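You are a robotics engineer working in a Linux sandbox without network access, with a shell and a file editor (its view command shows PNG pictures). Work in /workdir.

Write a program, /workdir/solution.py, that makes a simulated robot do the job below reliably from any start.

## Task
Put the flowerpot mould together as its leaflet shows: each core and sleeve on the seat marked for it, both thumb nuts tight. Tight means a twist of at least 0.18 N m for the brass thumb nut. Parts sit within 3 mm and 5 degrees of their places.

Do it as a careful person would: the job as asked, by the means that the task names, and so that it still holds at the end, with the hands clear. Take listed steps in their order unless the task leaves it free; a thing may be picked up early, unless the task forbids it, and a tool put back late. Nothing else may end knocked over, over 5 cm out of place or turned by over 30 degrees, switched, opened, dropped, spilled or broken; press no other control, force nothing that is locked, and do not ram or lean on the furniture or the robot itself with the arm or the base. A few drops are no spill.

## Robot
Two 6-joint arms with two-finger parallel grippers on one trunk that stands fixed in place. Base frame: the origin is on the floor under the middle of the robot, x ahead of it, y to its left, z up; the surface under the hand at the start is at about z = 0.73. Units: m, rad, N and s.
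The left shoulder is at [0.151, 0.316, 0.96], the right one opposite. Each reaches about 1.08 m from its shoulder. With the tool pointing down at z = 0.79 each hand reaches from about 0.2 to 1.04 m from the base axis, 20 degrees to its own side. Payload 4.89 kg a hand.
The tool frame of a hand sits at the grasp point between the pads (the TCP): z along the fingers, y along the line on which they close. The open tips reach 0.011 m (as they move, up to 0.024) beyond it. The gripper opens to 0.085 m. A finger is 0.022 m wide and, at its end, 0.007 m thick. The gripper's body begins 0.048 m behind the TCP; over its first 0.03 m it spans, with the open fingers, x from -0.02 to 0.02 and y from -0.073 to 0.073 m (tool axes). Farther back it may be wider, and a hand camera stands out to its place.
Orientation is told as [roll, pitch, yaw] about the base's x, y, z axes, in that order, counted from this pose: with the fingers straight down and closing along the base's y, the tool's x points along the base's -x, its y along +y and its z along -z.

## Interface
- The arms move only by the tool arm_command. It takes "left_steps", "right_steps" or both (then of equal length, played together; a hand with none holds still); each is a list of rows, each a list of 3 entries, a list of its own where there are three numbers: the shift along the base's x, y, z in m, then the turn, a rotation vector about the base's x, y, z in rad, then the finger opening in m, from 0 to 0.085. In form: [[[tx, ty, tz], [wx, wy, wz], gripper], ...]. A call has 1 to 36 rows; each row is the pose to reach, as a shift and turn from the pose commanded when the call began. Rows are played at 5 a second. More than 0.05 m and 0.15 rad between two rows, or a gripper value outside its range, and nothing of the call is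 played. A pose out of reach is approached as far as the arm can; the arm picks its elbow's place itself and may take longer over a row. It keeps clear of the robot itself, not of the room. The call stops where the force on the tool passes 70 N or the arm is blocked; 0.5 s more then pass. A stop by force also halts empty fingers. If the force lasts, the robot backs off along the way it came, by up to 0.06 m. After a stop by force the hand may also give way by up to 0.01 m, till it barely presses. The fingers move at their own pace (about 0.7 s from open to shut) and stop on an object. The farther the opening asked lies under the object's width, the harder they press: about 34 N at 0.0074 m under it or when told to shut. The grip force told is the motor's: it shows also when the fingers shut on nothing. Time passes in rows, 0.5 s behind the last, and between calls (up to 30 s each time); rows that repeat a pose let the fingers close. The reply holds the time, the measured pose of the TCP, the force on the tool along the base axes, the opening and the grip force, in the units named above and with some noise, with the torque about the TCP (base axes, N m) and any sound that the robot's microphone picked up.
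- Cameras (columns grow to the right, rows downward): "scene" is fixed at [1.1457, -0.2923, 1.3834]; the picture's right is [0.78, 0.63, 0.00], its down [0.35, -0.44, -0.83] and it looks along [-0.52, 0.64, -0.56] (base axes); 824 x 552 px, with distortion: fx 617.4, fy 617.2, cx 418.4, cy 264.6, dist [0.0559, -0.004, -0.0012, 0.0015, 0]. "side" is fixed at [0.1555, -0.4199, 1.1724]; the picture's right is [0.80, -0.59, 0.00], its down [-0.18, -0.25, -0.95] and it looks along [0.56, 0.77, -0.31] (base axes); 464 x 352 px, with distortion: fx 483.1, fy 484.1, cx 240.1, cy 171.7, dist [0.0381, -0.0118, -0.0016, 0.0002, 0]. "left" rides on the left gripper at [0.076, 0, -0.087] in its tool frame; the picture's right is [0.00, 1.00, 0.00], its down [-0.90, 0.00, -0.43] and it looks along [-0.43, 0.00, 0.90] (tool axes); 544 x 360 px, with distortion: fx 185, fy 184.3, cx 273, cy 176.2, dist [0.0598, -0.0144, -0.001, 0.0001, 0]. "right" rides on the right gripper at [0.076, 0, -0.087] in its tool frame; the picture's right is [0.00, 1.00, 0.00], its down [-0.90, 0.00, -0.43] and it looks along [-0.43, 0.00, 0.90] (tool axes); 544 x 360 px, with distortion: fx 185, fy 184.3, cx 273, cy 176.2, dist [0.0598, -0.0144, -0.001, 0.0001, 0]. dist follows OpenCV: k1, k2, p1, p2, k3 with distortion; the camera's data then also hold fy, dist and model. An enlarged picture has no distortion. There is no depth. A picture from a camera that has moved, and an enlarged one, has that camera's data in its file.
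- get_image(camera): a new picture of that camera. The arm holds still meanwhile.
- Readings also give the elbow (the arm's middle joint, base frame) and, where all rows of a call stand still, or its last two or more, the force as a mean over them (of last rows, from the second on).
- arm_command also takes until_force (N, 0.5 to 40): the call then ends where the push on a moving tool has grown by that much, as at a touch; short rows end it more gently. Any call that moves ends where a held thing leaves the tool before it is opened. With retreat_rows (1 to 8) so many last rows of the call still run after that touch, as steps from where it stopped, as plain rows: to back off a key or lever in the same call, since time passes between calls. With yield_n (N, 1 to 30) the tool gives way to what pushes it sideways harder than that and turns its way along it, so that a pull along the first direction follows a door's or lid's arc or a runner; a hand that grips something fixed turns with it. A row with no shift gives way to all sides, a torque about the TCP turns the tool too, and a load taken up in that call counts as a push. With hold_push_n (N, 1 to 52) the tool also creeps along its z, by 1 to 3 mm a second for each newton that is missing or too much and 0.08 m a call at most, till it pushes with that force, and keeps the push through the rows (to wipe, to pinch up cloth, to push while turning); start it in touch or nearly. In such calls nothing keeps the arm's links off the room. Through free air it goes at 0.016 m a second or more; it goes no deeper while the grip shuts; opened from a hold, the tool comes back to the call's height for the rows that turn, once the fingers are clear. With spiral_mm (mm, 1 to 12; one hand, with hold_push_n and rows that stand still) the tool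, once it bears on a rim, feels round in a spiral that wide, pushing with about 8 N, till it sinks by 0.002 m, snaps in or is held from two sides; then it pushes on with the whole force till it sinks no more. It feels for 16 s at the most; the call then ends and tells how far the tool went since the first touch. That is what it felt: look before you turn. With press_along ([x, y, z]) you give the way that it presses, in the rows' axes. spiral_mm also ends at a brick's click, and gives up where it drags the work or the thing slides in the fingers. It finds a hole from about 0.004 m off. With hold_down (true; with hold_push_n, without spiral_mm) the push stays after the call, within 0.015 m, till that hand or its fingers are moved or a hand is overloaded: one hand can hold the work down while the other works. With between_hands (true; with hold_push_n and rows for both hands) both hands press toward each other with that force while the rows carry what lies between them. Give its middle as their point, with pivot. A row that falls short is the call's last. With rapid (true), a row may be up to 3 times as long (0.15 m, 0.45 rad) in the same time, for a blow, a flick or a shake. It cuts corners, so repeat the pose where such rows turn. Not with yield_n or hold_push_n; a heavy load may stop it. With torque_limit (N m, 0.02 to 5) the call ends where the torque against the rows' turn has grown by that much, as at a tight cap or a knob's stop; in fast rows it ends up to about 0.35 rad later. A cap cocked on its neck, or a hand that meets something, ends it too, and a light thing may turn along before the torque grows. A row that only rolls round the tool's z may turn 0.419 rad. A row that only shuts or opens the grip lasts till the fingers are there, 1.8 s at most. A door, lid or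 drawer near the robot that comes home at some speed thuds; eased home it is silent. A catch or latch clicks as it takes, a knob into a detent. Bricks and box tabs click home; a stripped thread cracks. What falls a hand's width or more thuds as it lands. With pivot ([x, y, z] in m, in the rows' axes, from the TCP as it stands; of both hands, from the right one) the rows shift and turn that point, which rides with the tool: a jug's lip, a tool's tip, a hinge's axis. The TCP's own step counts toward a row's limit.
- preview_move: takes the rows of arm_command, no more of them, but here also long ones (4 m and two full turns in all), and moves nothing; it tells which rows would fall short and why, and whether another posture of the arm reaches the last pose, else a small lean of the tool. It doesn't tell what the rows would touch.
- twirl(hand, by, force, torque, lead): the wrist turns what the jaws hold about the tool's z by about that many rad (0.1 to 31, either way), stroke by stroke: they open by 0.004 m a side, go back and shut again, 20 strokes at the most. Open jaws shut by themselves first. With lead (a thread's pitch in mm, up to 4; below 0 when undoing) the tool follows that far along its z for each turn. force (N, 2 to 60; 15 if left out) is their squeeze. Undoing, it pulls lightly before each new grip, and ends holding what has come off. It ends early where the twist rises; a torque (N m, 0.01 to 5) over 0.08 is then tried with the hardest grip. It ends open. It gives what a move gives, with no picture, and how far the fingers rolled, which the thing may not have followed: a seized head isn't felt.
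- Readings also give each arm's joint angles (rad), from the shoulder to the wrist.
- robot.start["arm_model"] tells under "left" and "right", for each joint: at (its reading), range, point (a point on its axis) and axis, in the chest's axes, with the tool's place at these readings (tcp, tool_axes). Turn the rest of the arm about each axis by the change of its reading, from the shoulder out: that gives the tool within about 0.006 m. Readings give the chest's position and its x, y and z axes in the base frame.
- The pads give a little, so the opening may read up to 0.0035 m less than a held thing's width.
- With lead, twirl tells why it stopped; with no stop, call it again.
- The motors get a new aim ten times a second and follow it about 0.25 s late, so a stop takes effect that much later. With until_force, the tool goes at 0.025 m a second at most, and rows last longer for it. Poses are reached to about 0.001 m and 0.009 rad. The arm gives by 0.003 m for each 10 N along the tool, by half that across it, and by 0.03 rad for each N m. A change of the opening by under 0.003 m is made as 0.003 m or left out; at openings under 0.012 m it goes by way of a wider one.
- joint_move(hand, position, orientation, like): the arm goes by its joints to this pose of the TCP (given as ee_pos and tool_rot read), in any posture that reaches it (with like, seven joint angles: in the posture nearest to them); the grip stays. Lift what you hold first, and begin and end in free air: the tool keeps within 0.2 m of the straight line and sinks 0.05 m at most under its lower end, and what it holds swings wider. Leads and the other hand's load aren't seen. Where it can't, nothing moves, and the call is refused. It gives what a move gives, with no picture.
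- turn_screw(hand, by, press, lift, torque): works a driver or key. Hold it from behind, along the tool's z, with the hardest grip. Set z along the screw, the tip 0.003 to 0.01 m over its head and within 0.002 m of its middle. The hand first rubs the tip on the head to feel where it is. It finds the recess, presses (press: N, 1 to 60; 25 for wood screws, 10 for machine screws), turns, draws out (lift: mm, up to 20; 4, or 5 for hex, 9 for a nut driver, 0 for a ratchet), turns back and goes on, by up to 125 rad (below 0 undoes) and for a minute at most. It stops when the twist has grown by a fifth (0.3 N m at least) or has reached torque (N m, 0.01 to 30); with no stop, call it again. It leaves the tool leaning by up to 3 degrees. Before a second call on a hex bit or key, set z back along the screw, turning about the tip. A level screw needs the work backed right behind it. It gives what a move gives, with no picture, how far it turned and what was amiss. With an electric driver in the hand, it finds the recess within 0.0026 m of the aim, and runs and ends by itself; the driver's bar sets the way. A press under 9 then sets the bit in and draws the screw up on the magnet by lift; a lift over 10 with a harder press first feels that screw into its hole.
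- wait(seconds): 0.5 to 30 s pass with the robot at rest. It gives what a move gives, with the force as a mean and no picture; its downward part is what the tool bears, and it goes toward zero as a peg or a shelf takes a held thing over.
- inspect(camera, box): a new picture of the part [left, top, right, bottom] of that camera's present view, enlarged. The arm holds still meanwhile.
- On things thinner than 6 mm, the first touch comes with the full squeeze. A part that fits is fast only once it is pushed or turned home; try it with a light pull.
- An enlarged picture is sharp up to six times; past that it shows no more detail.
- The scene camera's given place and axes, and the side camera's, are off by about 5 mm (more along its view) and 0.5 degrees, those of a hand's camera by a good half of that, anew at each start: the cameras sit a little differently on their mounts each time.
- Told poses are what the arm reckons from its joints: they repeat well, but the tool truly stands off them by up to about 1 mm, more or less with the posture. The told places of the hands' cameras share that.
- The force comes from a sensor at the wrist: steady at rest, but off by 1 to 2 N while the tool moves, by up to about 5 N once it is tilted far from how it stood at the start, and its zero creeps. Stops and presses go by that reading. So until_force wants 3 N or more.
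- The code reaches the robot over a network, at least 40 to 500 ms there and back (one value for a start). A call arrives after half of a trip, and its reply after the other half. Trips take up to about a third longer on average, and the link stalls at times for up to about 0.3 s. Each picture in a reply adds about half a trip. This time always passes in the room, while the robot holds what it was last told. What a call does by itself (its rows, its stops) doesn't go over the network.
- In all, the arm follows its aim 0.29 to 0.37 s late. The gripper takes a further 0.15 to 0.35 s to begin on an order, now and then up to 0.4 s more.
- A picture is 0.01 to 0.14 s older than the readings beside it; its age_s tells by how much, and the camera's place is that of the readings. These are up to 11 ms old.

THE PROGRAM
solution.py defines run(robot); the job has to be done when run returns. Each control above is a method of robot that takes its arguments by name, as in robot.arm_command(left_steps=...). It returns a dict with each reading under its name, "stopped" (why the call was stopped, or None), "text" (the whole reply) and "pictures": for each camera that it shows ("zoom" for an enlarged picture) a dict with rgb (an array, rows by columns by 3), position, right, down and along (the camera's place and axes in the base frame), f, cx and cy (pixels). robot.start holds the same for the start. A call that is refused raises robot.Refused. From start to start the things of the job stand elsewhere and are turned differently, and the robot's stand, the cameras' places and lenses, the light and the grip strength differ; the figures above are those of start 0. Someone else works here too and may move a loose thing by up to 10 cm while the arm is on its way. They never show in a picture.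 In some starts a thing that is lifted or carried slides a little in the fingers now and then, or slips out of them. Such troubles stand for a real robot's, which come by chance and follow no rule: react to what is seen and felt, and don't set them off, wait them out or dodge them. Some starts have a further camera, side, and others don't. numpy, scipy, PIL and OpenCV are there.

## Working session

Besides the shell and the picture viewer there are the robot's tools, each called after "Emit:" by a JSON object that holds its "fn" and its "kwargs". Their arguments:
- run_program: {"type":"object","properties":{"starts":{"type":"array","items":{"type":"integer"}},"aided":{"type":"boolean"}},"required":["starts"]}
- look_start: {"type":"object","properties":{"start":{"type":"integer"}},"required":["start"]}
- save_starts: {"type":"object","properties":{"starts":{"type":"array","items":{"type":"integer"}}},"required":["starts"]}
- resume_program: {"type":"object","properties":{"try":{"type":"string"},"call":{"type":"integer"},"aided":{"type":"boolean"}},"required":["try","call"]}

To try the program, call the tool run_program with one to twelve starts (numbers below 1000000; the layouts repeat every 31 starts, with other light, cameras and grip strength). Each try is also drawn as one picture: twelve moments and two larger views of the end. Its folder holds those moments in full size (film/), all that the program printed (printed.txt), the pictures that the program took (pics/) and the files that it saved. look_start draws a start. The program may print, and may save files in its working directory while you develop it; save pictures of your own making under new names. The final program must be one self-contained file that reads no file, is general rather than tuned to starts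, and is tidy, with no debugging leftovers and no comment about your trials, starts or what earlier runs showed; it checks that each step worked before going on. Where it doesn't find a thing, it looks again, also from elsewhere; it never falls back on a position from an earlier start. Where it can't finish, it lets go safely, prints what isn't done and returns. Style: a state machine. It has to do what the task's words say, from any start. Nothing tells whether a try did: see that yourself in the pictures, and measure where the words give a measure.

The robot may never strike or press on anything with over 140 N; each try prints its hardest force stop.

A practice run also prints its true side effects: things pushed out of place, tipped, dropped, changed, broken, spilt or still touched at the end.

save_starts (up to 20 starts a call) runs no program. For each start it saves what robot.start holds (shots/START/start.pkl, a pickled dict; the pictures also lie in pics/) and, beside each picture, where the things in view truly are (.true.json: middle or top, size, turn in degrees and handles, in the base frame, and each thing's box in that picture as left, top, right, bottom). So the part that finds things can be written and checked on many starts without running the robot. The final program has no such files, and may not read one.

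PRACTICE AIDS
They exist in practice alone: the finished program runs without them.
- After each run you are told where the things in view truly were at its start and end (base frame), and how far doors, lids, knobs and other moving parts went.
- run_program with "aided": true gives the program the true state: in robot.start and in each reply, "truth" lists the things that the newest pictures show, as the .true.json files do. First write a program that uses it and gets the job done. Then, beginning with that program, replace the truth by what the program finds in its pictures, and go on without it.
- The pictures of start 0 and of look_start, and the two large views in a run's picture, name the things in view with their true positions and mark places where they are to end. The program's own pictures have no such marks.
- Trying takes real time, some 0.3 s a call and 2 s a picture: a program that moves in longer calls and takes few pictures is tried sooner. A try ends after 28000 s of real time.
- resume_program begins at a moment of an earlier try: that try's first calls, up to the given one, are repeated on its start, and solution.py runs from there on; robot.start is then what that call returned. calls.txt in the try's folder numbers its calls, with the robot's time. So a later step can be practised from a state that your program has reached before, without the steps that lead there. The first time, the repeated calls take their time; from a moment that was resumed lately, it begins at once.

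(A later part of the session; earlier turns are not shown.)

Emit:
{"fn": "run_program", "kwargs": {"starts": [7001,7002,7003,7004,7005,7006,7007,7008,7009,7010,7011,7012], "aided": true}}

```text
start 7001: the program ran to its end; ended at 4 s after 1 calls; force stops 0; side effects: none; picture: runs/041_start7001/film.png
truly, at the start (base frame, m): small brass core middle [0.583, 0.5, 0.748], turned -90.0 degrees; yellow mould sleeve middle [0.47, 0.507, 0.747], turned -142.0 degrees; white pouring cup middle [0.528, 0.205, 0.745], turned -90.0 degrees; medium brass core middle [0.638, 0.5, 0.749], turned -90.0 degrees; red mould sleeve middle [0.627, 0.292, 0.747], turned -99.0 degrees; white pouring cup middle [0.583, 0.205, 0.745], turned -90.0 degrees; large brass core middle [0.528, 0.5, 0.751], turned -90.0 degrees; blue mould sleeve middle [0.704, 0.201, 0.747], turned 74.0 degrees; white pouring cup middle [0.638, 0.205, 0.745], turned -90.0 degrees; black clamp bar middle [0.38, 0.311, 0.735], turned 54.0 degrees; steel spacer middle [0.688, 0.142, 0.747], turned 169.0 degrees; steel spacer middle [0.679, 0.253, 0.747], turned -82.0 degrees; brass thumb nut middle [0.737, 0.485, 0.737], turned 92.0 degrees; brass thumb nut middle [0.573, 0.569, 0.737], turned -25.0 degrees; glazed wall pane middle [0.575, 0.035, 0.789], turned -90.0 degrees; green door panel middle [0.535, 0.035, 0.789], turned -90.0 degrees
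truly, at the end (base frame, m): small brass core middle [0.583, 0.5, 0.748], turned -90.0 degrees; yellow mould sleeve middle [0.47, 0.507, 0.747], turned -142.0 degrees; white pouring cup middle [0.528, 0.205, 0.745], turned -90.0 degrees; medium brass core middle [0.638, 0.5, 0.749], turned -90.0 degrees; red mould sleeve middle [0.627, 0.292, 0.747], turned -99.0 degrees; white pouring cup middle [0.583, 0.205, 0.745], turned -90.0 degrees; large brass core middle [0.528, 0.5, 0.751], turned -90.0 degrees; blue mould sleeve middle [0.704, 0.201, 0.747], turned 74.0 degrees; white pouring cup middle [0.638, 0.205, 0.745], turned -90.0 degrees; black clamp bar middle [0.38, 0.311, 0.735], turned 54.0 degrees; steel spacer middle [0.688, 0.142, 0.747], turned 169.0 degrees; steel spacer middle [0.679, 0.253, 0.747], turned -82.0 degrees; brass thumb nut middle [0.737, 0.485, 0.737], turned 92.0 degrees; brass thumb nut middle [0.573, 0.569, 0.737], turned -25.0 degrees; glazed wall pane middle [0.575, 0.035, 0.789], turned -90.0 degrees; green door panel middle [0.535, 0.035, 0.789], turned -90.0 degrees
grip 21.0

start 7002: the program ran to its end; ended at 4 s after 1 calls; force stops 0; side effects: none; picture: runs/041_start7002/film.png
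truly, at the start (base frame, m): small brass core middle [0.633, 0.45, 0.748], turned -90.0 degrees; yellow mould sleeve middle [0.533, 0.379, 0.747], turned -170.0 degrees; white pouring cup middle [0.578, 0.155, 0.745], turned -90.0 degrees; medium brass core middle [0.688, 0.45, 0.749], turned -90.0 degrees; red mould sleeve middle [0.465, 0.337, 0.747], turned 155.0 degrees; white pouring cup middle [0.633, 0.155, 0.745], turned -90.0 degrees; large brass core middle [0.578, 0.45, 0.751], turned -90.0 degrees; blue mould sleeve middle [0.414, 0.164, 0.747], turned 87.0 degrees; white pouring cup middle [0.688, 0.155, 0.745], turned -90.0 degrees; black clamp bar middle [0.751, 0.299, 0.735], turned -92.0 degrees; steel spacer middle [0.677, 0.388, 0.747], turned 86.0 degrees; steel spacer middle [0.59, 0.413, 0.747], turned -24.0 degrees; brass thumb nut middle [0.449, 0.414, 0.737], turned -50.0 degrees; brass thumb nut middle [0.686, 0.523, 0.737], turned 170.0 degrees; green door panel middle [0.585, -0.015, 0.789], turned -90.0 degrees; glazed wall pane middle [0.625, -0.015, 0.789], turned -90.0 degrees
truly, at the end (base frame, m): small brass core middle [0.633, 0.45, 0.748], turned -90.0 degrees; yellow mould sleeve middle [0.533, 0.379, 0.747], turned -170.0 degrees; white pouring cup middle [0.578, 0.155, 0.745], turned -90.0 degrees; medium brass core middle [0.688, 0.45, 0.749], turned -90.0 degrees; red mould sleeve middle [0.465, 0.337, 0.747], turned 155.0 degrees; white pouring cup middle [0.633, 0.155, 0.745], turned -90.0 degrees; large brass core middle [0.578, 0.45, 0.751], turned -90.0 degrees; blue mould sleeve middle [0.414, 0.164, 0.747], turned 87.0 degrees; white pouring cup middle [0.688, 0.155, 0.745], turned -90.0 degrees; black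 clamp bar middle [0.751, 0.299, 0.735], turned -92.0 degrees; steel spacer middle [0.677, 0.388, 0.747], turned 86.0 degrees; steel spacer middle [0.59, 0.413, 0.747], turned -24.0 degrees; brass thumb nut middle [0.449, 0.414, 0.737], turned -50.0 degrees; brass thumb nut middle [0.686, 0.523, 0.737], turned 170.0 degrees; green door panel middle [0.585, -0.015, 0.789], turned -90.0 degrees; glazed wall pane middle [0.625, -0.015, 0.789], turned -90.0 degrees
grip 18.0

start 7003: the program ran to its end; ended at 4 s after 1 calls; force stops 0; side effects: none; picture: runs/041_start7003/film.png
truly, at the start (base frame, m): small brass core middle [0.633, 0.45, 0.748], turned -90.0 degrees; yellow mould sleeve middle [0.827, 0.47, 0.747], turned 97.0 degrees; white pouring cup middle [0.578, 0.155, 0.745], turned -90.0 degrees; medium brass core middle [0.688, 0.45, 0.749], turned -90.0 degrees; red mould sleeve middle [0.762, 0.479, 0.747], turned -175.0 degrees; white pouring cup middle [0.633, 0.155, 0.745], turned -90.0 degrees; large brass core middle [0.578, 0.45, 0.751], turned -90.0 degrees; blue mould sleeve middle [0.513, 0.455, 0.747], turned 102.0 degrees; white pouring cup middle [0.688, 0.155, 0.745], turned -90.0 degrees; black clamp bar middle [0.781, 0.307, 0.735], turned 100.0 degrees; steel spacer middle [0.549, 0.384, 0.747], turned -127.0 degrees; steel spacer middle [0.654, 0.206, 0.747], turned 35.0 degrees; brass thumb nut middle [0.44, 0.344, 0.737], turned -38.0 degrees; brass thumb nut middle [0.686, 0.364, 0.737], turned -15.0 degrees; green door panel middle [0.585, -0.015, 0.789], turned -90.0 degrees; glazed wall pane middle [0.625, -0.015, 0.789], turned -90.0 degrees
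truly, at the end (base frame, m): small brass core middle [0.633, 0.45, 0.748], turned -90.0 degrees; yellow mould sleeve middle [0.827, 0.47, 0.747], turned 97.0 degrees; white pouring cup middle [0.578, 0.155, 0.745], turned -90.0 degrees; medium brass core middle [0.688, 0.45, 0.749], turned -90.0 degrees; red mould sleeve middle [0.762, 0.479, 0.747], turned -175.0 degrees; white pouring cup middle [0.633, 0.155, 0.745], turned -90.0 degrees; large brass core middle [0.578, 0.45, 0.751], turned -90.0 degrees; blue mould sleeve middle [0.513, 0.455, 0.747], turned 102.0 degrees; white pouring cup middle [0.688, 0.155, 0.745], turned -90.0 degrees; black clamp bar middle [0.781, 0.307, 0.735], turned 100.0 degrees; steel spacer middle [0.549, 0.384, 0.747], turned -127.0 degrees; steel spacer middle [0.654, 0.206, 0.747], turned 35.0 degrees; brass thumb nut middle [0.44, 0.344, 0.737], turned -38.0 degrees; brass thumb nut middle [0.686, 0.364, 0.737], turned -15.0 degrees; green door panel middle [0.585, -0.015, 0.789], turned -90.0 degrees; glazed wall pane middle [0.625, -0.015, 0.789], turned -90.0 degrees
grip 21.4

start 7004: the program ran to its end; ended at 4 s after 1 calls; force stops 0; side effects: none; picture: runs/041_start7004/film.png
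truly, at the start (base frame, m): small brass core middle [0.533, 0.45, 0.748], turned -90.0 degrees; yellow mould sleeve middle [0.72, 0.305, 0.747], turned 177.0 degrees; white pouring cup middle [0.478, 0.155, 0.745], turned -90.0 degrees; medium brass core middle [0.588, 0.45, 0.749], turned -90.0 degrees; red mould sleeve middle [0.58, 0.33, 0.747], turned -178.0 degrees; white pouring cup middle [0.533, 0.155, 0.745], turned -90.0 degrees; large brass core middle [0.478, 0.45, 0.751], turned -90.0 degrees; blue mould sleeve middle [0.388, 0.216, 0.747], turned 15.0 degrees; white pouring cup middle [0.588, 0.155, 0.745], turned -90.0 degrees; black clamp bar middle [0.651, 0.281, 0.735], turned -91.0 degrees; steel spacer middle [0.545, 0.287, 0.747], turned 128.0 degrees; steel spacer middle [0.678, 0.451, 0.747], turned 43.0 degrees; brass thumb nut middle [0.619, 0.094, 0.737], turned -145.0 degrees; brass thumb nut middle [0.399, 0.277, 0.737], turned 118.0 degrees; glazed wall pane middle [0.561, -0.015, 0.789], turned -90.0 degrees; glazed wall pane middle [0.525, -0.015, 0.789], turned -90.0 degrees
truly, at the end (base frame, m): small brass core middle [0.533, 0.45, 0.748], turned -90.0 degrees; yellow mould sleeve middle [0.72, 0.305, 0.747], turned 177.0 degrees; white pouring cup middle [0.478, 0.155, 0.745], turned -90.0 degrees; medium brass core middle [0.588, 0.45, 0.749], turned -90.0 degrees; red mould sleeve middle [0.58, 0.33, 0.747], turned -178.0 degrees; white pouring cup middle [0.533, 0.155, 0.745], turned -90.0 degrees; large brass core middle [0.478, 0.45, 0.751], turned -90.0 degrees; blue mould sleeve middle [0.388, 0.216, 0.747], turned 15.0 degrees; white pouring cup middle [0.588, 0.155, 0.745], turned -90.0 degrees; black clamp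 bar middle [0.651, 0.281, 0.735], turned -91.0 degrees; steel spacer middle [0.545, 0.287, 0.747], turned 128.0 degrees; steel spacer middle [0.678, 0.451, 0.747], turned 43.0 degrees; brass thumb nut middle [0.619, 0.094, 0.737], turned -145.0 degrees; brass thumb nut middle [0.399, 0.277, 0.737], turned 118.0 degrees; glazed wall pane middle [0.561, -0.015, 0.789], turned -90.0 degrees; glazed wall pane middle [0.525, -0.015, 0.789], turned -90.0 degrees
grip 33.3

start 7005: the program ran to its end; ended at 4 s after 1 calls; force stops 0; side effects: none; picture: runs/041_start7005/film.png
truly, at the start (base frame, m): small brass core middle [0.683, 0.45, 0.748], turned -90.0 degrees; yellow mould sleeve middle [0.693, 0.513, 0.747], turned -10.0 degrees; white pouring cup middle [0.628, 0.155, 0.745], turned -90.0 degrees; medium brass core middle [0.738, 0.45, 0.749], turned -90.0 degrees; red mould sleeve middle [0.46, 0.428, 0.747], turned 23.0 degrees; white pouring cup middle [0.683, 0.155, 0.745], turned -90.0 degrees; large brass core middle [0.628, 0.45, 0.751], turned -90.0 degrees; blue mould sleeve middle [0.551, 0.252, 0.747], turned 52.0 degrees; white pouring cup middle [0.738, 0.155, 0.745], turned -90.0 degrees; black clamp bar middle [0.797, 0.395, 0.735], turned -93.0 degrees; steel spacer middle [0.884, 0.168, 0.747], turned -173.0 degrees; steel spacer middle [0.742, 0.244, 0.747], turned 45.0 degrees; brass thumb nut middle [0.867, 0.339, 0.737], turned -4.0 degrees; brass thumb nut middle [0.473, 0.349, 0.737], turned 149.0 degrees; green door panel middle [0.635, -0.015, 0.789], turned -90.0 degrees; glazed wall pane middle [0.675, -0.015, 0.789], turned -90.0 degrees
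truly, at the end (base frame, m): small brass core middle [0.683, 0.45, 0.748], turned -90.0 degrees; yellow mould sleeve middle [0.693, 0.513, 0.747], turned -10.0 degrees; white pouring cup middle [0.628, 0.155, 0.745], turned -90.0 degrees; medium brass core middle [0.738, 0.45, 0.749], turned -90.0 degrees; red mould sleeve middle [0.46, 0.428, 0.747], turned 23.0 degrees; white pouring cup middle [0.683, 0.155, 0.745], turned -90.0 degrees; large brass core middle [0.628, 0.45, 0.751], turned -90.0 degrees; blue mould sleeve middle [0.551, 0.252, 0.747], turned 52.0 degrees; white pouring cup middle [0.738, 0.155, 0.745], turned -90.0 degrees; black clamp bar middle [0.797, 0.395, 0.735], turned -93.0 degrees; steel spacer middle [0.884, 0.168, 0.747], turned -173.0 degrees; steel spacer middle [0.742, 0.244, 0.747], turned 45.0 degrees; brass thumb nut middle [0.867, 0.339, 0.737], turned -4.0 degrees; brass thumb nut middle [0.473, 0.349, 0.737], turned 149.0 degrees; green door panel middle [0.635, -0.015, 0.789], turned -90.0 degrees; glazed wall pane middle [0.675, -0.015, 0.789], turned -90.0 degrees
grip 21.7

start 7006: the program ran to its end; ended at 4 s after 1 calls; force stops 0; side effects: none; picture: runs/041_start7006/film.png
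truly, at the start (base frame, m): small brass core middle [0.733, 0.45, 0.748], turned -90.0 degrees; yellow mould sleeve middle [0.915, 0.235, 0.747], turned 130.0 degrees; white pouring cup middle [0.678, 0.155, 0.745], turned -90.0 degrees; medium brass core middle [0.788, 0.45, 0.749], turned -90.0 degrees; red mould sleeve middle [0.569, 0.302, 0.747], turned -121.0 degrees; white pouring cup middle [0.733, 0.155, 0.745], turned -90.0 degrees; large brass core middle [0.678, 0.45, 0.751], turned -90.0 degrees; blue mould sleeve middle [0.847, 0.093, 0.747], turned -160.0 degrees; white pouring cup middle [0.788, 0.155, 0.745], turned -90.0 degrees; black clamp bar middle [0.857, 0.396, 0.735], turned -78.0 degrees; steel spacer middle [0.643, 0.07, 0.747], turned -71.0 degrees; steel spacer middle [0.518, 0.304, 0.747], turned -160.0 degrees; brass thumb nut middle [0.592, 0.388, 0.737], turned -166.0 degrees; brass thumb nut middle [0.955, 0.541, 0.737], turned 67.0 degrees; green door panel middle [0.685, -0.015, 0.789], turned -90.0 degrees; glazed wall pane middle [0.725, -0.015, 0.789], turned -90.0 degrees
truly, at the end (base frame, m): small brass core middle [0.733, 0.45, 0.748], turned -90.0 degrees; yellow mould sleeve middle [0.915, 0.235, 0.747], turned 130.0 degrees; white pouring cup middle [0.678, 0.155, 0.745], turned -90.0 degrees; medium brass core middle [0.788, 0.45, 0.749], turned -90.0 degrees; red mould sleeve middle [0.569, 0.302, 0.747], turned -121.0 degrees; white pouring cup middle [0.733, 0.155, 0.745], turned -90.0 degrees; large brass core middle [0.678, 0.45, 0.751], turned -90.0 degrees; blue mould sleeve middle [0.847, 0.093, 0.747], turned -160.0 degrees; white pouring cup middle [0.788, 0.155, 0.745], turned -90.0 degrees;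 black clamp bar middle [0.857, 0.396, 0.735], turned -78.0 degrees; steel spacer middle [0.643, 0.07, 0.747], turned -71.0 degrees; steel spacer middle [0.518, 0.304, 0.747], turned -160.0 degrees; brass thumb nut middle [0.592, 0.388, 0.737], turned -166.0 degrees; brass thumb nut middle [0.955, 0.541, 0.737], turned 67.0 degrees; green door panel middle [0.685, -0.015, 0.789], turned -90.0 degrees; glazed wall pane middle [0.725, -0.015, 0.789], turned -90.0 degrees
grip 33.6

start 7007: the program ran to its end; ended at 4 s after 1 calls; force stops 0; side effects: none; picture: runs/041_start7007/film.png
truly, at the start (base frame, m): small brass core middle [0.533, 0.55, 0.748], turned -90.0 degrees; yellow mould sleeve middle [0.634, 0.275, 0.747], turned -150.0 degrees; white pouring cup middle [0.478, 0.255, 0.745], turned -90.0 degrees; medium brass core middle [0.588, 0.55, 0.749], turned -90.0 degrees; red mould sleeve middle [0.714, 0.372, 0.747], turned 94.0 degrees; white pouring cup middle [0.533, 0.255, 0.745], turned -90.0 degrees; large brass core middle [0.478, 0.55, 0.751], turned -90.0 degrees; blue mould sleeve middle [0.331, 0.222, 0.747], turned 54.0 degrees; white pouring cup middle [0.588, 0.255, 0.745], turned -90.0 degrees; black clamp bar middle [0.645, 0.409, 0.735], turned -102.0 degrees; steel spacer middle [0.689, 0.599, 0.747], turned 131.0 degrees; steel spacer middle [0.562, 0.451, 0.747], turned -46.0 degrees; brass thumb nut middle [0.372, 0.428, 0.737], turned 132.0 degrees; brass thumb nut middle [0.554, 0.619, 0.737], turned 123.0 degrees; green door panel middle [0.485, 0.085, 0.789], turned -90.0 degrees; glazed wall pane middle [0.525, 0.085, 0.789], turned -90.0 degrees
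truly, at the end (base frame, m): small brass core middle [0.533, 0.55, 0.748], turned -90.0 degrees; yellow mould sleeve middle [0.634, 0.275, 0.747], turned -150.0 degrees; white pouring cup middle [0.478, 0.255, 0.745], turned -90.0 degrees; medium brass core middle [0.588, 0.55, 0.749], turned -90.0 degrees; red mould sleeve middle [0.714, 0.372, 0.747], turned 94.0 degrees; white pouring cup middle [0.533, 0.255, 0.745], turned -90.0 degrees; large brass core middle [0.478, 0.55, 0.751], turned -90.0 degrees; blue mould sleeve middle [0.331, 0.222, 0.747], turned 54.0 degrees; white pouring cup middle [0.588, 0.255, 0.745], turned -90.0 degrees; black clamp bar middle [0.645, 0.409, 0.735], turned -102.0 degrees; steel spacer middle [0.689, 0.599, 0.747], turned 131.0 degrees; steel spacer middle [0.562, 0.451, 0.747], turned -46.0 degrees; brass thumb nut middle [0.372, 0.428, 0.737], turned 132.0 degrees; brass thumb nut middle [0.554, 0.619, 0.737], turned 123.0 degrees; green door panel middle [0.485, 0.085, 0.789], turned -90.0 degrees; glazed wall pane middle [0.525, 0.085, 0.789], turned -90.0 degrees
grip 20.7

start 7008: the program ran to its end; ended at 4 s after 1 calls; force stops 0; side effects: none; picture: runs/041_start7008/film.png
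truly, at the start (base frame, m): small brass core middle [0.533, 0.6, 0.748], turned -90.0 degrees; yellow mould sleeve middle [0.714, 0.499, 0.747], turned 139.0 degrees; white pouring cup middle [0.478, 0.305, 0.745], turned -90.0 degrees; medium brass core middle [0.588, 0.6, 0.749], turned -90.0 degrees; red mould sleeve middle [0.566, 0.426, 0.747], turned 173.0 degrees; white pouring cup middle [0.533, 0.305, 0.745], turned -90.0 degrees; large brass core middle [0.478, 0.6, 0.751], turned -90.0 degrees; blue mould sleeve middle [0.71, 0.352, 0.747], turned 88.0 degrees; white pouring cup middle [0.588, 0.305, 0.745], turned -90.0 degrees; black clamp bar middle [0.643, 0.455, 0.735], turned -98.0 degrees; steel spacer middle [0.737, 0.577, 0.747], turned 112.0 degrees; steel spacer middle [0.652, 0.304, 0.747], turned 92.0 degrees; brass thumb nut middle [0.394, 0.451, 0.737], turned -14.0 degrees; brass thumb nut middle [0.632, 0.633, 0.737], turned -18.0 degrees; glazed wall pane middle [0.561, 0.135, 0.789], turned -90.0 degrees; glazed wall pane middle [0.525, 0.135, 0.789], turned -90.0 degrees
truly, at the end (base frame, m): small brass core middle [0.533, 0.6, 0.748], turned -90.0 degrees; yellow mould sleeve middle [0.714, 0.499, 0.747], turned 139.0 degrees; white pouring cup middle [0.478, 0.305, 0.745], turned -90.0 degrees; medium brass core middle [0.588, 0.6, 0.749], turned -90.0 degrees; red mould sleeve middle [0.566, 0.426, 0.747], turned 173.0 degrees; white pouring cup middle [0.533, 0.305, 0.745], turned -90.0 degrees; large brass core middle [0.478, 0.6, 0.751], turned -90.0 degrees; blue mould sleeve middle [0.71, 0.352, 0.747], turned 88.0 degrees; white pouring cup middle [0.588, 0.305, 0.745], turned -90.0 degrees; black clamp bar middle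 [0.643, 0.455, 0.735], turned -98.0 degrees; steel spacer middle [0.737, 0.577, 0.747], turned 112.0 degrees; steel spacer middle [0.652, 0.304, 0.747], turned 92.0 degrees; brass thumb nut middle [0.394, 0.451, 0.737], turned -14.0 degrees; brass thumb nut middle [0.632, 0.633, 0.737], turned -18.0 degrees; glazed wall pane middle [0.561, 0.135, 0.789], turned -90.0 degrees; glazed wall pane middle [0.525, 0.135, 0.789], turned -90.0 degrees
grip 26.9

start 7009: the program ran to its end; ended at 3 s after 1 calls; force stops 0; side effects: none; picture: runs/041_start7009/film.png
truly, at the start (base frame, m): small brass core middle [0.633, 0.5, 0.748], turned -90.0 degrees; yellow mould sleeve middle [0.688, 0.356, 0.747], turned 153.0 degrees; white pouring cup middle [0.578, 0.205, 0.745], turned -90.0 degrees; medium brass core middle [0.688, 0.5, 0.749], turned -90.0 degrees; red mould sleeve middle [0.768, 0.494, 0.747], turned -7.0 degrees; white pouring cup middle [0.633, 0.205, 0.745], turned -90.0 degrees; large brass core middle [0.578, 0.5, 0.751], turned -90.0 degrees; blue mould sleeve middle [0.76, 0.168, 0.747], turned -47.0 degrees; white pouring cup middle [0.688, 0.205, 0.745], turned -90.0 degrees; black clamp bar middle [0.445, 0.289, 0.735], turned 28.0 degrees; steel spacer middle [0.7, 0.421, 0.747], turned -75.0 degrees; steel spacer middle [0.637, 0.422, 0.747], turned -170.0 degrees; brass thumb nut middle [0.606, 0.58, 0.737], turned -52.0 degrees; brass thumb nut middle [0.778, 0.576, 0.737], turned -144.0 degrees; green door panel middle [0.585, 0.035, 0.789], turned -90.0 degrees; glazed wall pane middle [0.625, 0.035, 0.789], turned -90.0 degrees
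truly, at the end (base frame, m): small brass core middle [0.633, 0.5, 0.748], turned -90.0 degrees; yellow mould sleeve middle [0.688, 0.356, 0.747], turned 153.0 degrees; white pouring cup middle [0.578, 0.205, 0.745], turned -90.0 degrees; medium brass core middle [0.688, 0.5, 0.749], turned -90.0 degrees; red mould sleeve middle [0.768, 0.494, 0.747], turned -7.0 degrees; white pouring cup middle [0.633, 0.205, 0.745], turned -90.0 degrees; large brass core middle [0.578, 0.5, 0.751], turned -90.0 degrees; blue mould sleeve middle [0.76, 0.168, 0.747], turned -47.0 degrees; white pouring cup middle [0.688, 0.205, 0.745], turned -90.0 degrees; black clamp bar middle [0.445, 0.289, 0.735], turned 28.0 degrees; steel spacer middle [0.7, 0.421, 0.747], turned -75.0 degrees; steel spacer middle [0.637, 0.422, 0.747], turned -170.0 degrees; brass thumb nut middle [0.606, 0.58, 0.737], turned -52.0 degrees; brass thumb nut middle [0.778, 0.576, 0.737], turned -144.0 degrees; green door panel middle [0.585, 0.035, 0.789], turned -90.0 degrees; glazed wall pane middle [0.625, 0.035, 0.789], turned -90.0 degrees
grip 21.2

start 7010: the program ran to its end; ended at 4 s after 1 calls; force stops 0; side effects: none; picture: runs/041_start7010/film.png
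truly, at the start (base frame, m): small brass core middle [0.683, 0.5, 0.748], turned -90.0 degrees; yellow mould sleeve middle [0.873, 0.264, 0.747], turned -65.0 degrees; white pouring cup middle [0.628, 0.205, 0.745], turned -90.0 degrees; medium brass core middle [0.738, 0.5, 0.749], turned -90.0 degrees; red mould sleeve middle [0.758, 0.139, 0.747], turned -77.0 degrees; white pouring cup middle [0.683, 0.205, 0.745], turned -90.0 degrees; large brass core middle [0.628, 0.5, 0.751], turned -90.0 degrees; blue mould sleeve middle [0.521, 0.362, 0.747], turned -10.0 degrees; white pouring cup middle [0.738, 0.205, 0.745], turned -90.0 degrees; black clamp bar middle [0.798, 0.329, 0.735], turned -84.0 degrees; steel spacer middle [0.603, 0.442, 0.747], turned 45.0 degrees; steel spacer middle [0.883, 0.325, 0.747], turned -15.0 degrees; brass thumb nut middle [0.741, 0.381, 0.737], turned -86.0 degrees; brass thumb nut middle [0.734, 0.44, 0.737], turned -83.0 degrees; green door panel middle [0.635, 0.035, 0.789], turned -90.0 degrees; glazed wall pane middle [0.675, 0.035, 0.789], turned -90.0 degrees
truly, at the end (base frame, m): small brass core middle [0.683, 0.5, 0.748], turned -90.0 degrees; yellow mould sleeve middle [0.873, 0.264, 0.747], turned -65.0 degrees; white pouring cup middle [0.628, 0.205, 0.745], turned -90.0 degrees; medium brass core middle [0.738, 0.5, 0.749], turned -90.0 degrees; red mould sleeve middle [0.758, 0.139, 0.747], turned -77.0 degrees; white pouring cup middle [0.683, 0.205, 0.745], turned -90.0 degrees; large brass core middle [0.628, 0.5, 0.751], turned -90.0 degrees; blue mould sleeve middle [0.521, 0.362, 0.747], turned -10.0 degrees; white pouring cup middle [0.738, 0.205, 0.745], turned -90.0 degrees; black clamp bar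 middle [0.798, 0.329, 0.735], turned -84.0 degrees; steel spacer middle [0.603, 0.442, 0.747], turned 45.0 degrees; steel spacer middle [0.883, 0.325, 0.747], turned -15.0 degrees; brass thumb nut middle [0.741, 0.381, 0.737], turned -86.0 degrees; brass thumb nut middle [0.734, 0.44, 0.737], turned -83.0 degrees; green door panel middle [0.635, 0.035, 0.789], turned -90.0 degrees; glazed wall pane middle [0.675, 0.035, 0.789], turned -90.0 degrees
grip 23.7

start 7011: the program ran to its end; ended at 3 s after 1 calls; force stops 0; side effects: none; picture: runs/041_start7011/film.png
truly, at the start (base frame, m): small brass core middle [0.633, 0.5, 0.748], turned -90.0 degrees; yellow mould sleeve middle [0.576, 0.575, 0.747], turned -59.0 degrees; white pouring cup middle [0.578, 0.205, 0.745], turned -90.0 degrees; medium brass core middle [0.688, 0.5, 0.749], turned -90.0 degrees; red mould sleeve middle [0.527, 0.371, 0.747], turned 8.0 degrees; white pouring cup middle [0.633, 0.205, 0.745], turned -90.0 degrees; large brass core middle [0.578, 0.5, 0.751], turned -90.0 degrees; blue mould sleeve middle [0.681, 0.267, 0.747], turned 150.0 degrees; white pouring cup middle [0.688, 0.205, 0.745], turned -90.0 degrees; black clamp bar middle [0.74, 0.389, 0.735], turned -132.0 degrees; steel spacer middle [0.577, 0.152, 0.747], turned 8.0 degrees; steel spacer middle [0.644, 0.156, 0.747], turned -23.0 degrees; brass thumb nut middle [0.78, 0.538, 0.737], turned 85.0 degrees; brass thumb nut middle [0.69, 0.591, 0.737], turned -47.0 degrees; green door panel middle [0.585, 0.035, 0.789], turned -90.0 degrees; glazed wall pane middle [0.625, 0.035, 0.789], turned -90.0 degrees
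truly, at the end (base frame, m): small brass core middle [0.633, 0.5, 0.748], turned -90.0 degrees; yellow mould sleeve middle [0.576, 0.575, 0.747], turned -59.0 degrees; white pouring cup middle [0.578, 0.205, 0.745], turned -90.0 degrees; medium brass core middle [0.688, 0.5, 0.749], turned -90.0 degrees; red mould sleeve middle [0.527, 0.371, 0.747], turned 8.0 degrees; white pouring cup middle [0.633, 0.205, 0.745], turned -90.0 degrees; large brass core middle [0.578, 0.5, 0.751], turned -90.0 degrees; blue mould sleeve middle [0.681, 0.267, 0.747], turned 150.0 degrees; white pouring cup middle [0.688, 0.205, 0.745], turned -90.0 degrees; black clamp bar middle [0.74, 0.389, 0.735], turned -132.0 degrees; steel spacer middle [0.577, 0.152, 0.747], turned 8.0 degrees; steel spacer middle [0.644, 0.156, 0.747], turned -23.0 degrees; brass thumb nut middle [0.78, 0.538, 0.737], turned 85.0 degrees; brass thumb nut middle [0.69, 0.591, 0.737], turned -47.0 degrees; green door panel middle [0.585, 0.035, 0.789], turned -90.0 degrees; glazed wall pane middle [0.625, 0.035, 0.789], turned -90.0 degrees
grip 34.6

start 7012: the program ran to its end; ended at 4 s after 1 calls; force stops 0; side effects: none; picture: runs/041_start7012/film.png
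truly, at the start (base frame, m): small brass core middle [0.533, 0.45, 0.748], turned -90.0 degrees; yellow mould sleeve middle [0.598, 0.118, 0.747], turned 177.0 degrees; white pouring cup middle [0.478, 0.155, 0.745], turned -90.0 degrees; medium brass core middle [0.588, 0.45, 0.749], turned -90.0 degrees; red mould sleeve middle [0.646, 0.483, 0.747], turned -69.0 degrees; white pouring cup middle [0.533, 0.155, 0.745], turned -90.0 degrees; large brass core middle [0.478, 0.45, 0.751], turned -90.0 degrees; blue mould sleeve middle [0.598, 0.241, 0.747], turned -12.0 degrees; white pouring cup middle [0.588, 0.155, 0.745], turned -90.0 degrees; black clamp bar middle [0.677, 0.179, 0.735], turned 75.0 degrees; steel spacer middle [0.541, 0.085, 0.747], turned 14.0 degrees; steel spacer middle [0.415, 0.166, 0.747], turned 93.0 degrees; brass thumb nut middle [0.348, 0.285, 0.737], turned -79.0 degrees; brass thumb nut middle [0.454, 0.5, 0.737], turned -136.0 degrees; glazed wall pane middle [0.561, -0.015, 0.789], turned -90.0 degrees; glazed wall pane middle [0.525, -0.015, 0.789], turned -90.0 degrees
truly, at the end (base frame, m): small brass core middle [0.533, 0.45, 0.748], turned -90.0 degrees; yellow mould sleeve middle [0.598, 0.118, 0.747], turned 177.0 degrees; white pouring cup middle [0.478, 0.155, 0.745], turned -90.0 degrees; medium brass core middle [0.588, 0.45, 0.749], turned -90.0 degrees; red mould sleeve middle [0.646, 0.483, 0.747], turned -69.0 degrees; white pouring cup middle [0.533, 0.155, 0.745], turned -90.0 degrees; large brass core middle [0.478, 0.45, 0.751], turned -90.0 degrees; blue mould sleeve middle [0.598, 0.241, 0.747], turned -12.0 degrees; white pouring cup middle [0.588, 0.155, 0.745], turned -90.0 degrees; black clamp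 bar middle [0.677, 0.179, 0.735], turned 75.0 degrees; steel spacer middle [0.541, 0.085, 0.747], turned 14.0 degrees; steel spacer middle [0.415, 0.166, 0.747], turned 93.0 degrees; brass thumb nut middle [0.348, 0.285, 0.737], turned -79.0 degrees; brass thumb nut middle [0.454, 0.5, 0.737], turned -136.0 degrees; glazed wall pane middle [0.561, -0.015, 0.789], turned -90.0 degrees; glazed wall pane middle [0.525, -0.015, 0.789], turned -90.0 degrees
grip 24.3
```

```bash
cd /workdir && cp dev/final_v2.py solution.py && md5sum solution.py
```

```text
78390bcd245df491b5e0ef7c79fb7c7f  solution.py
```

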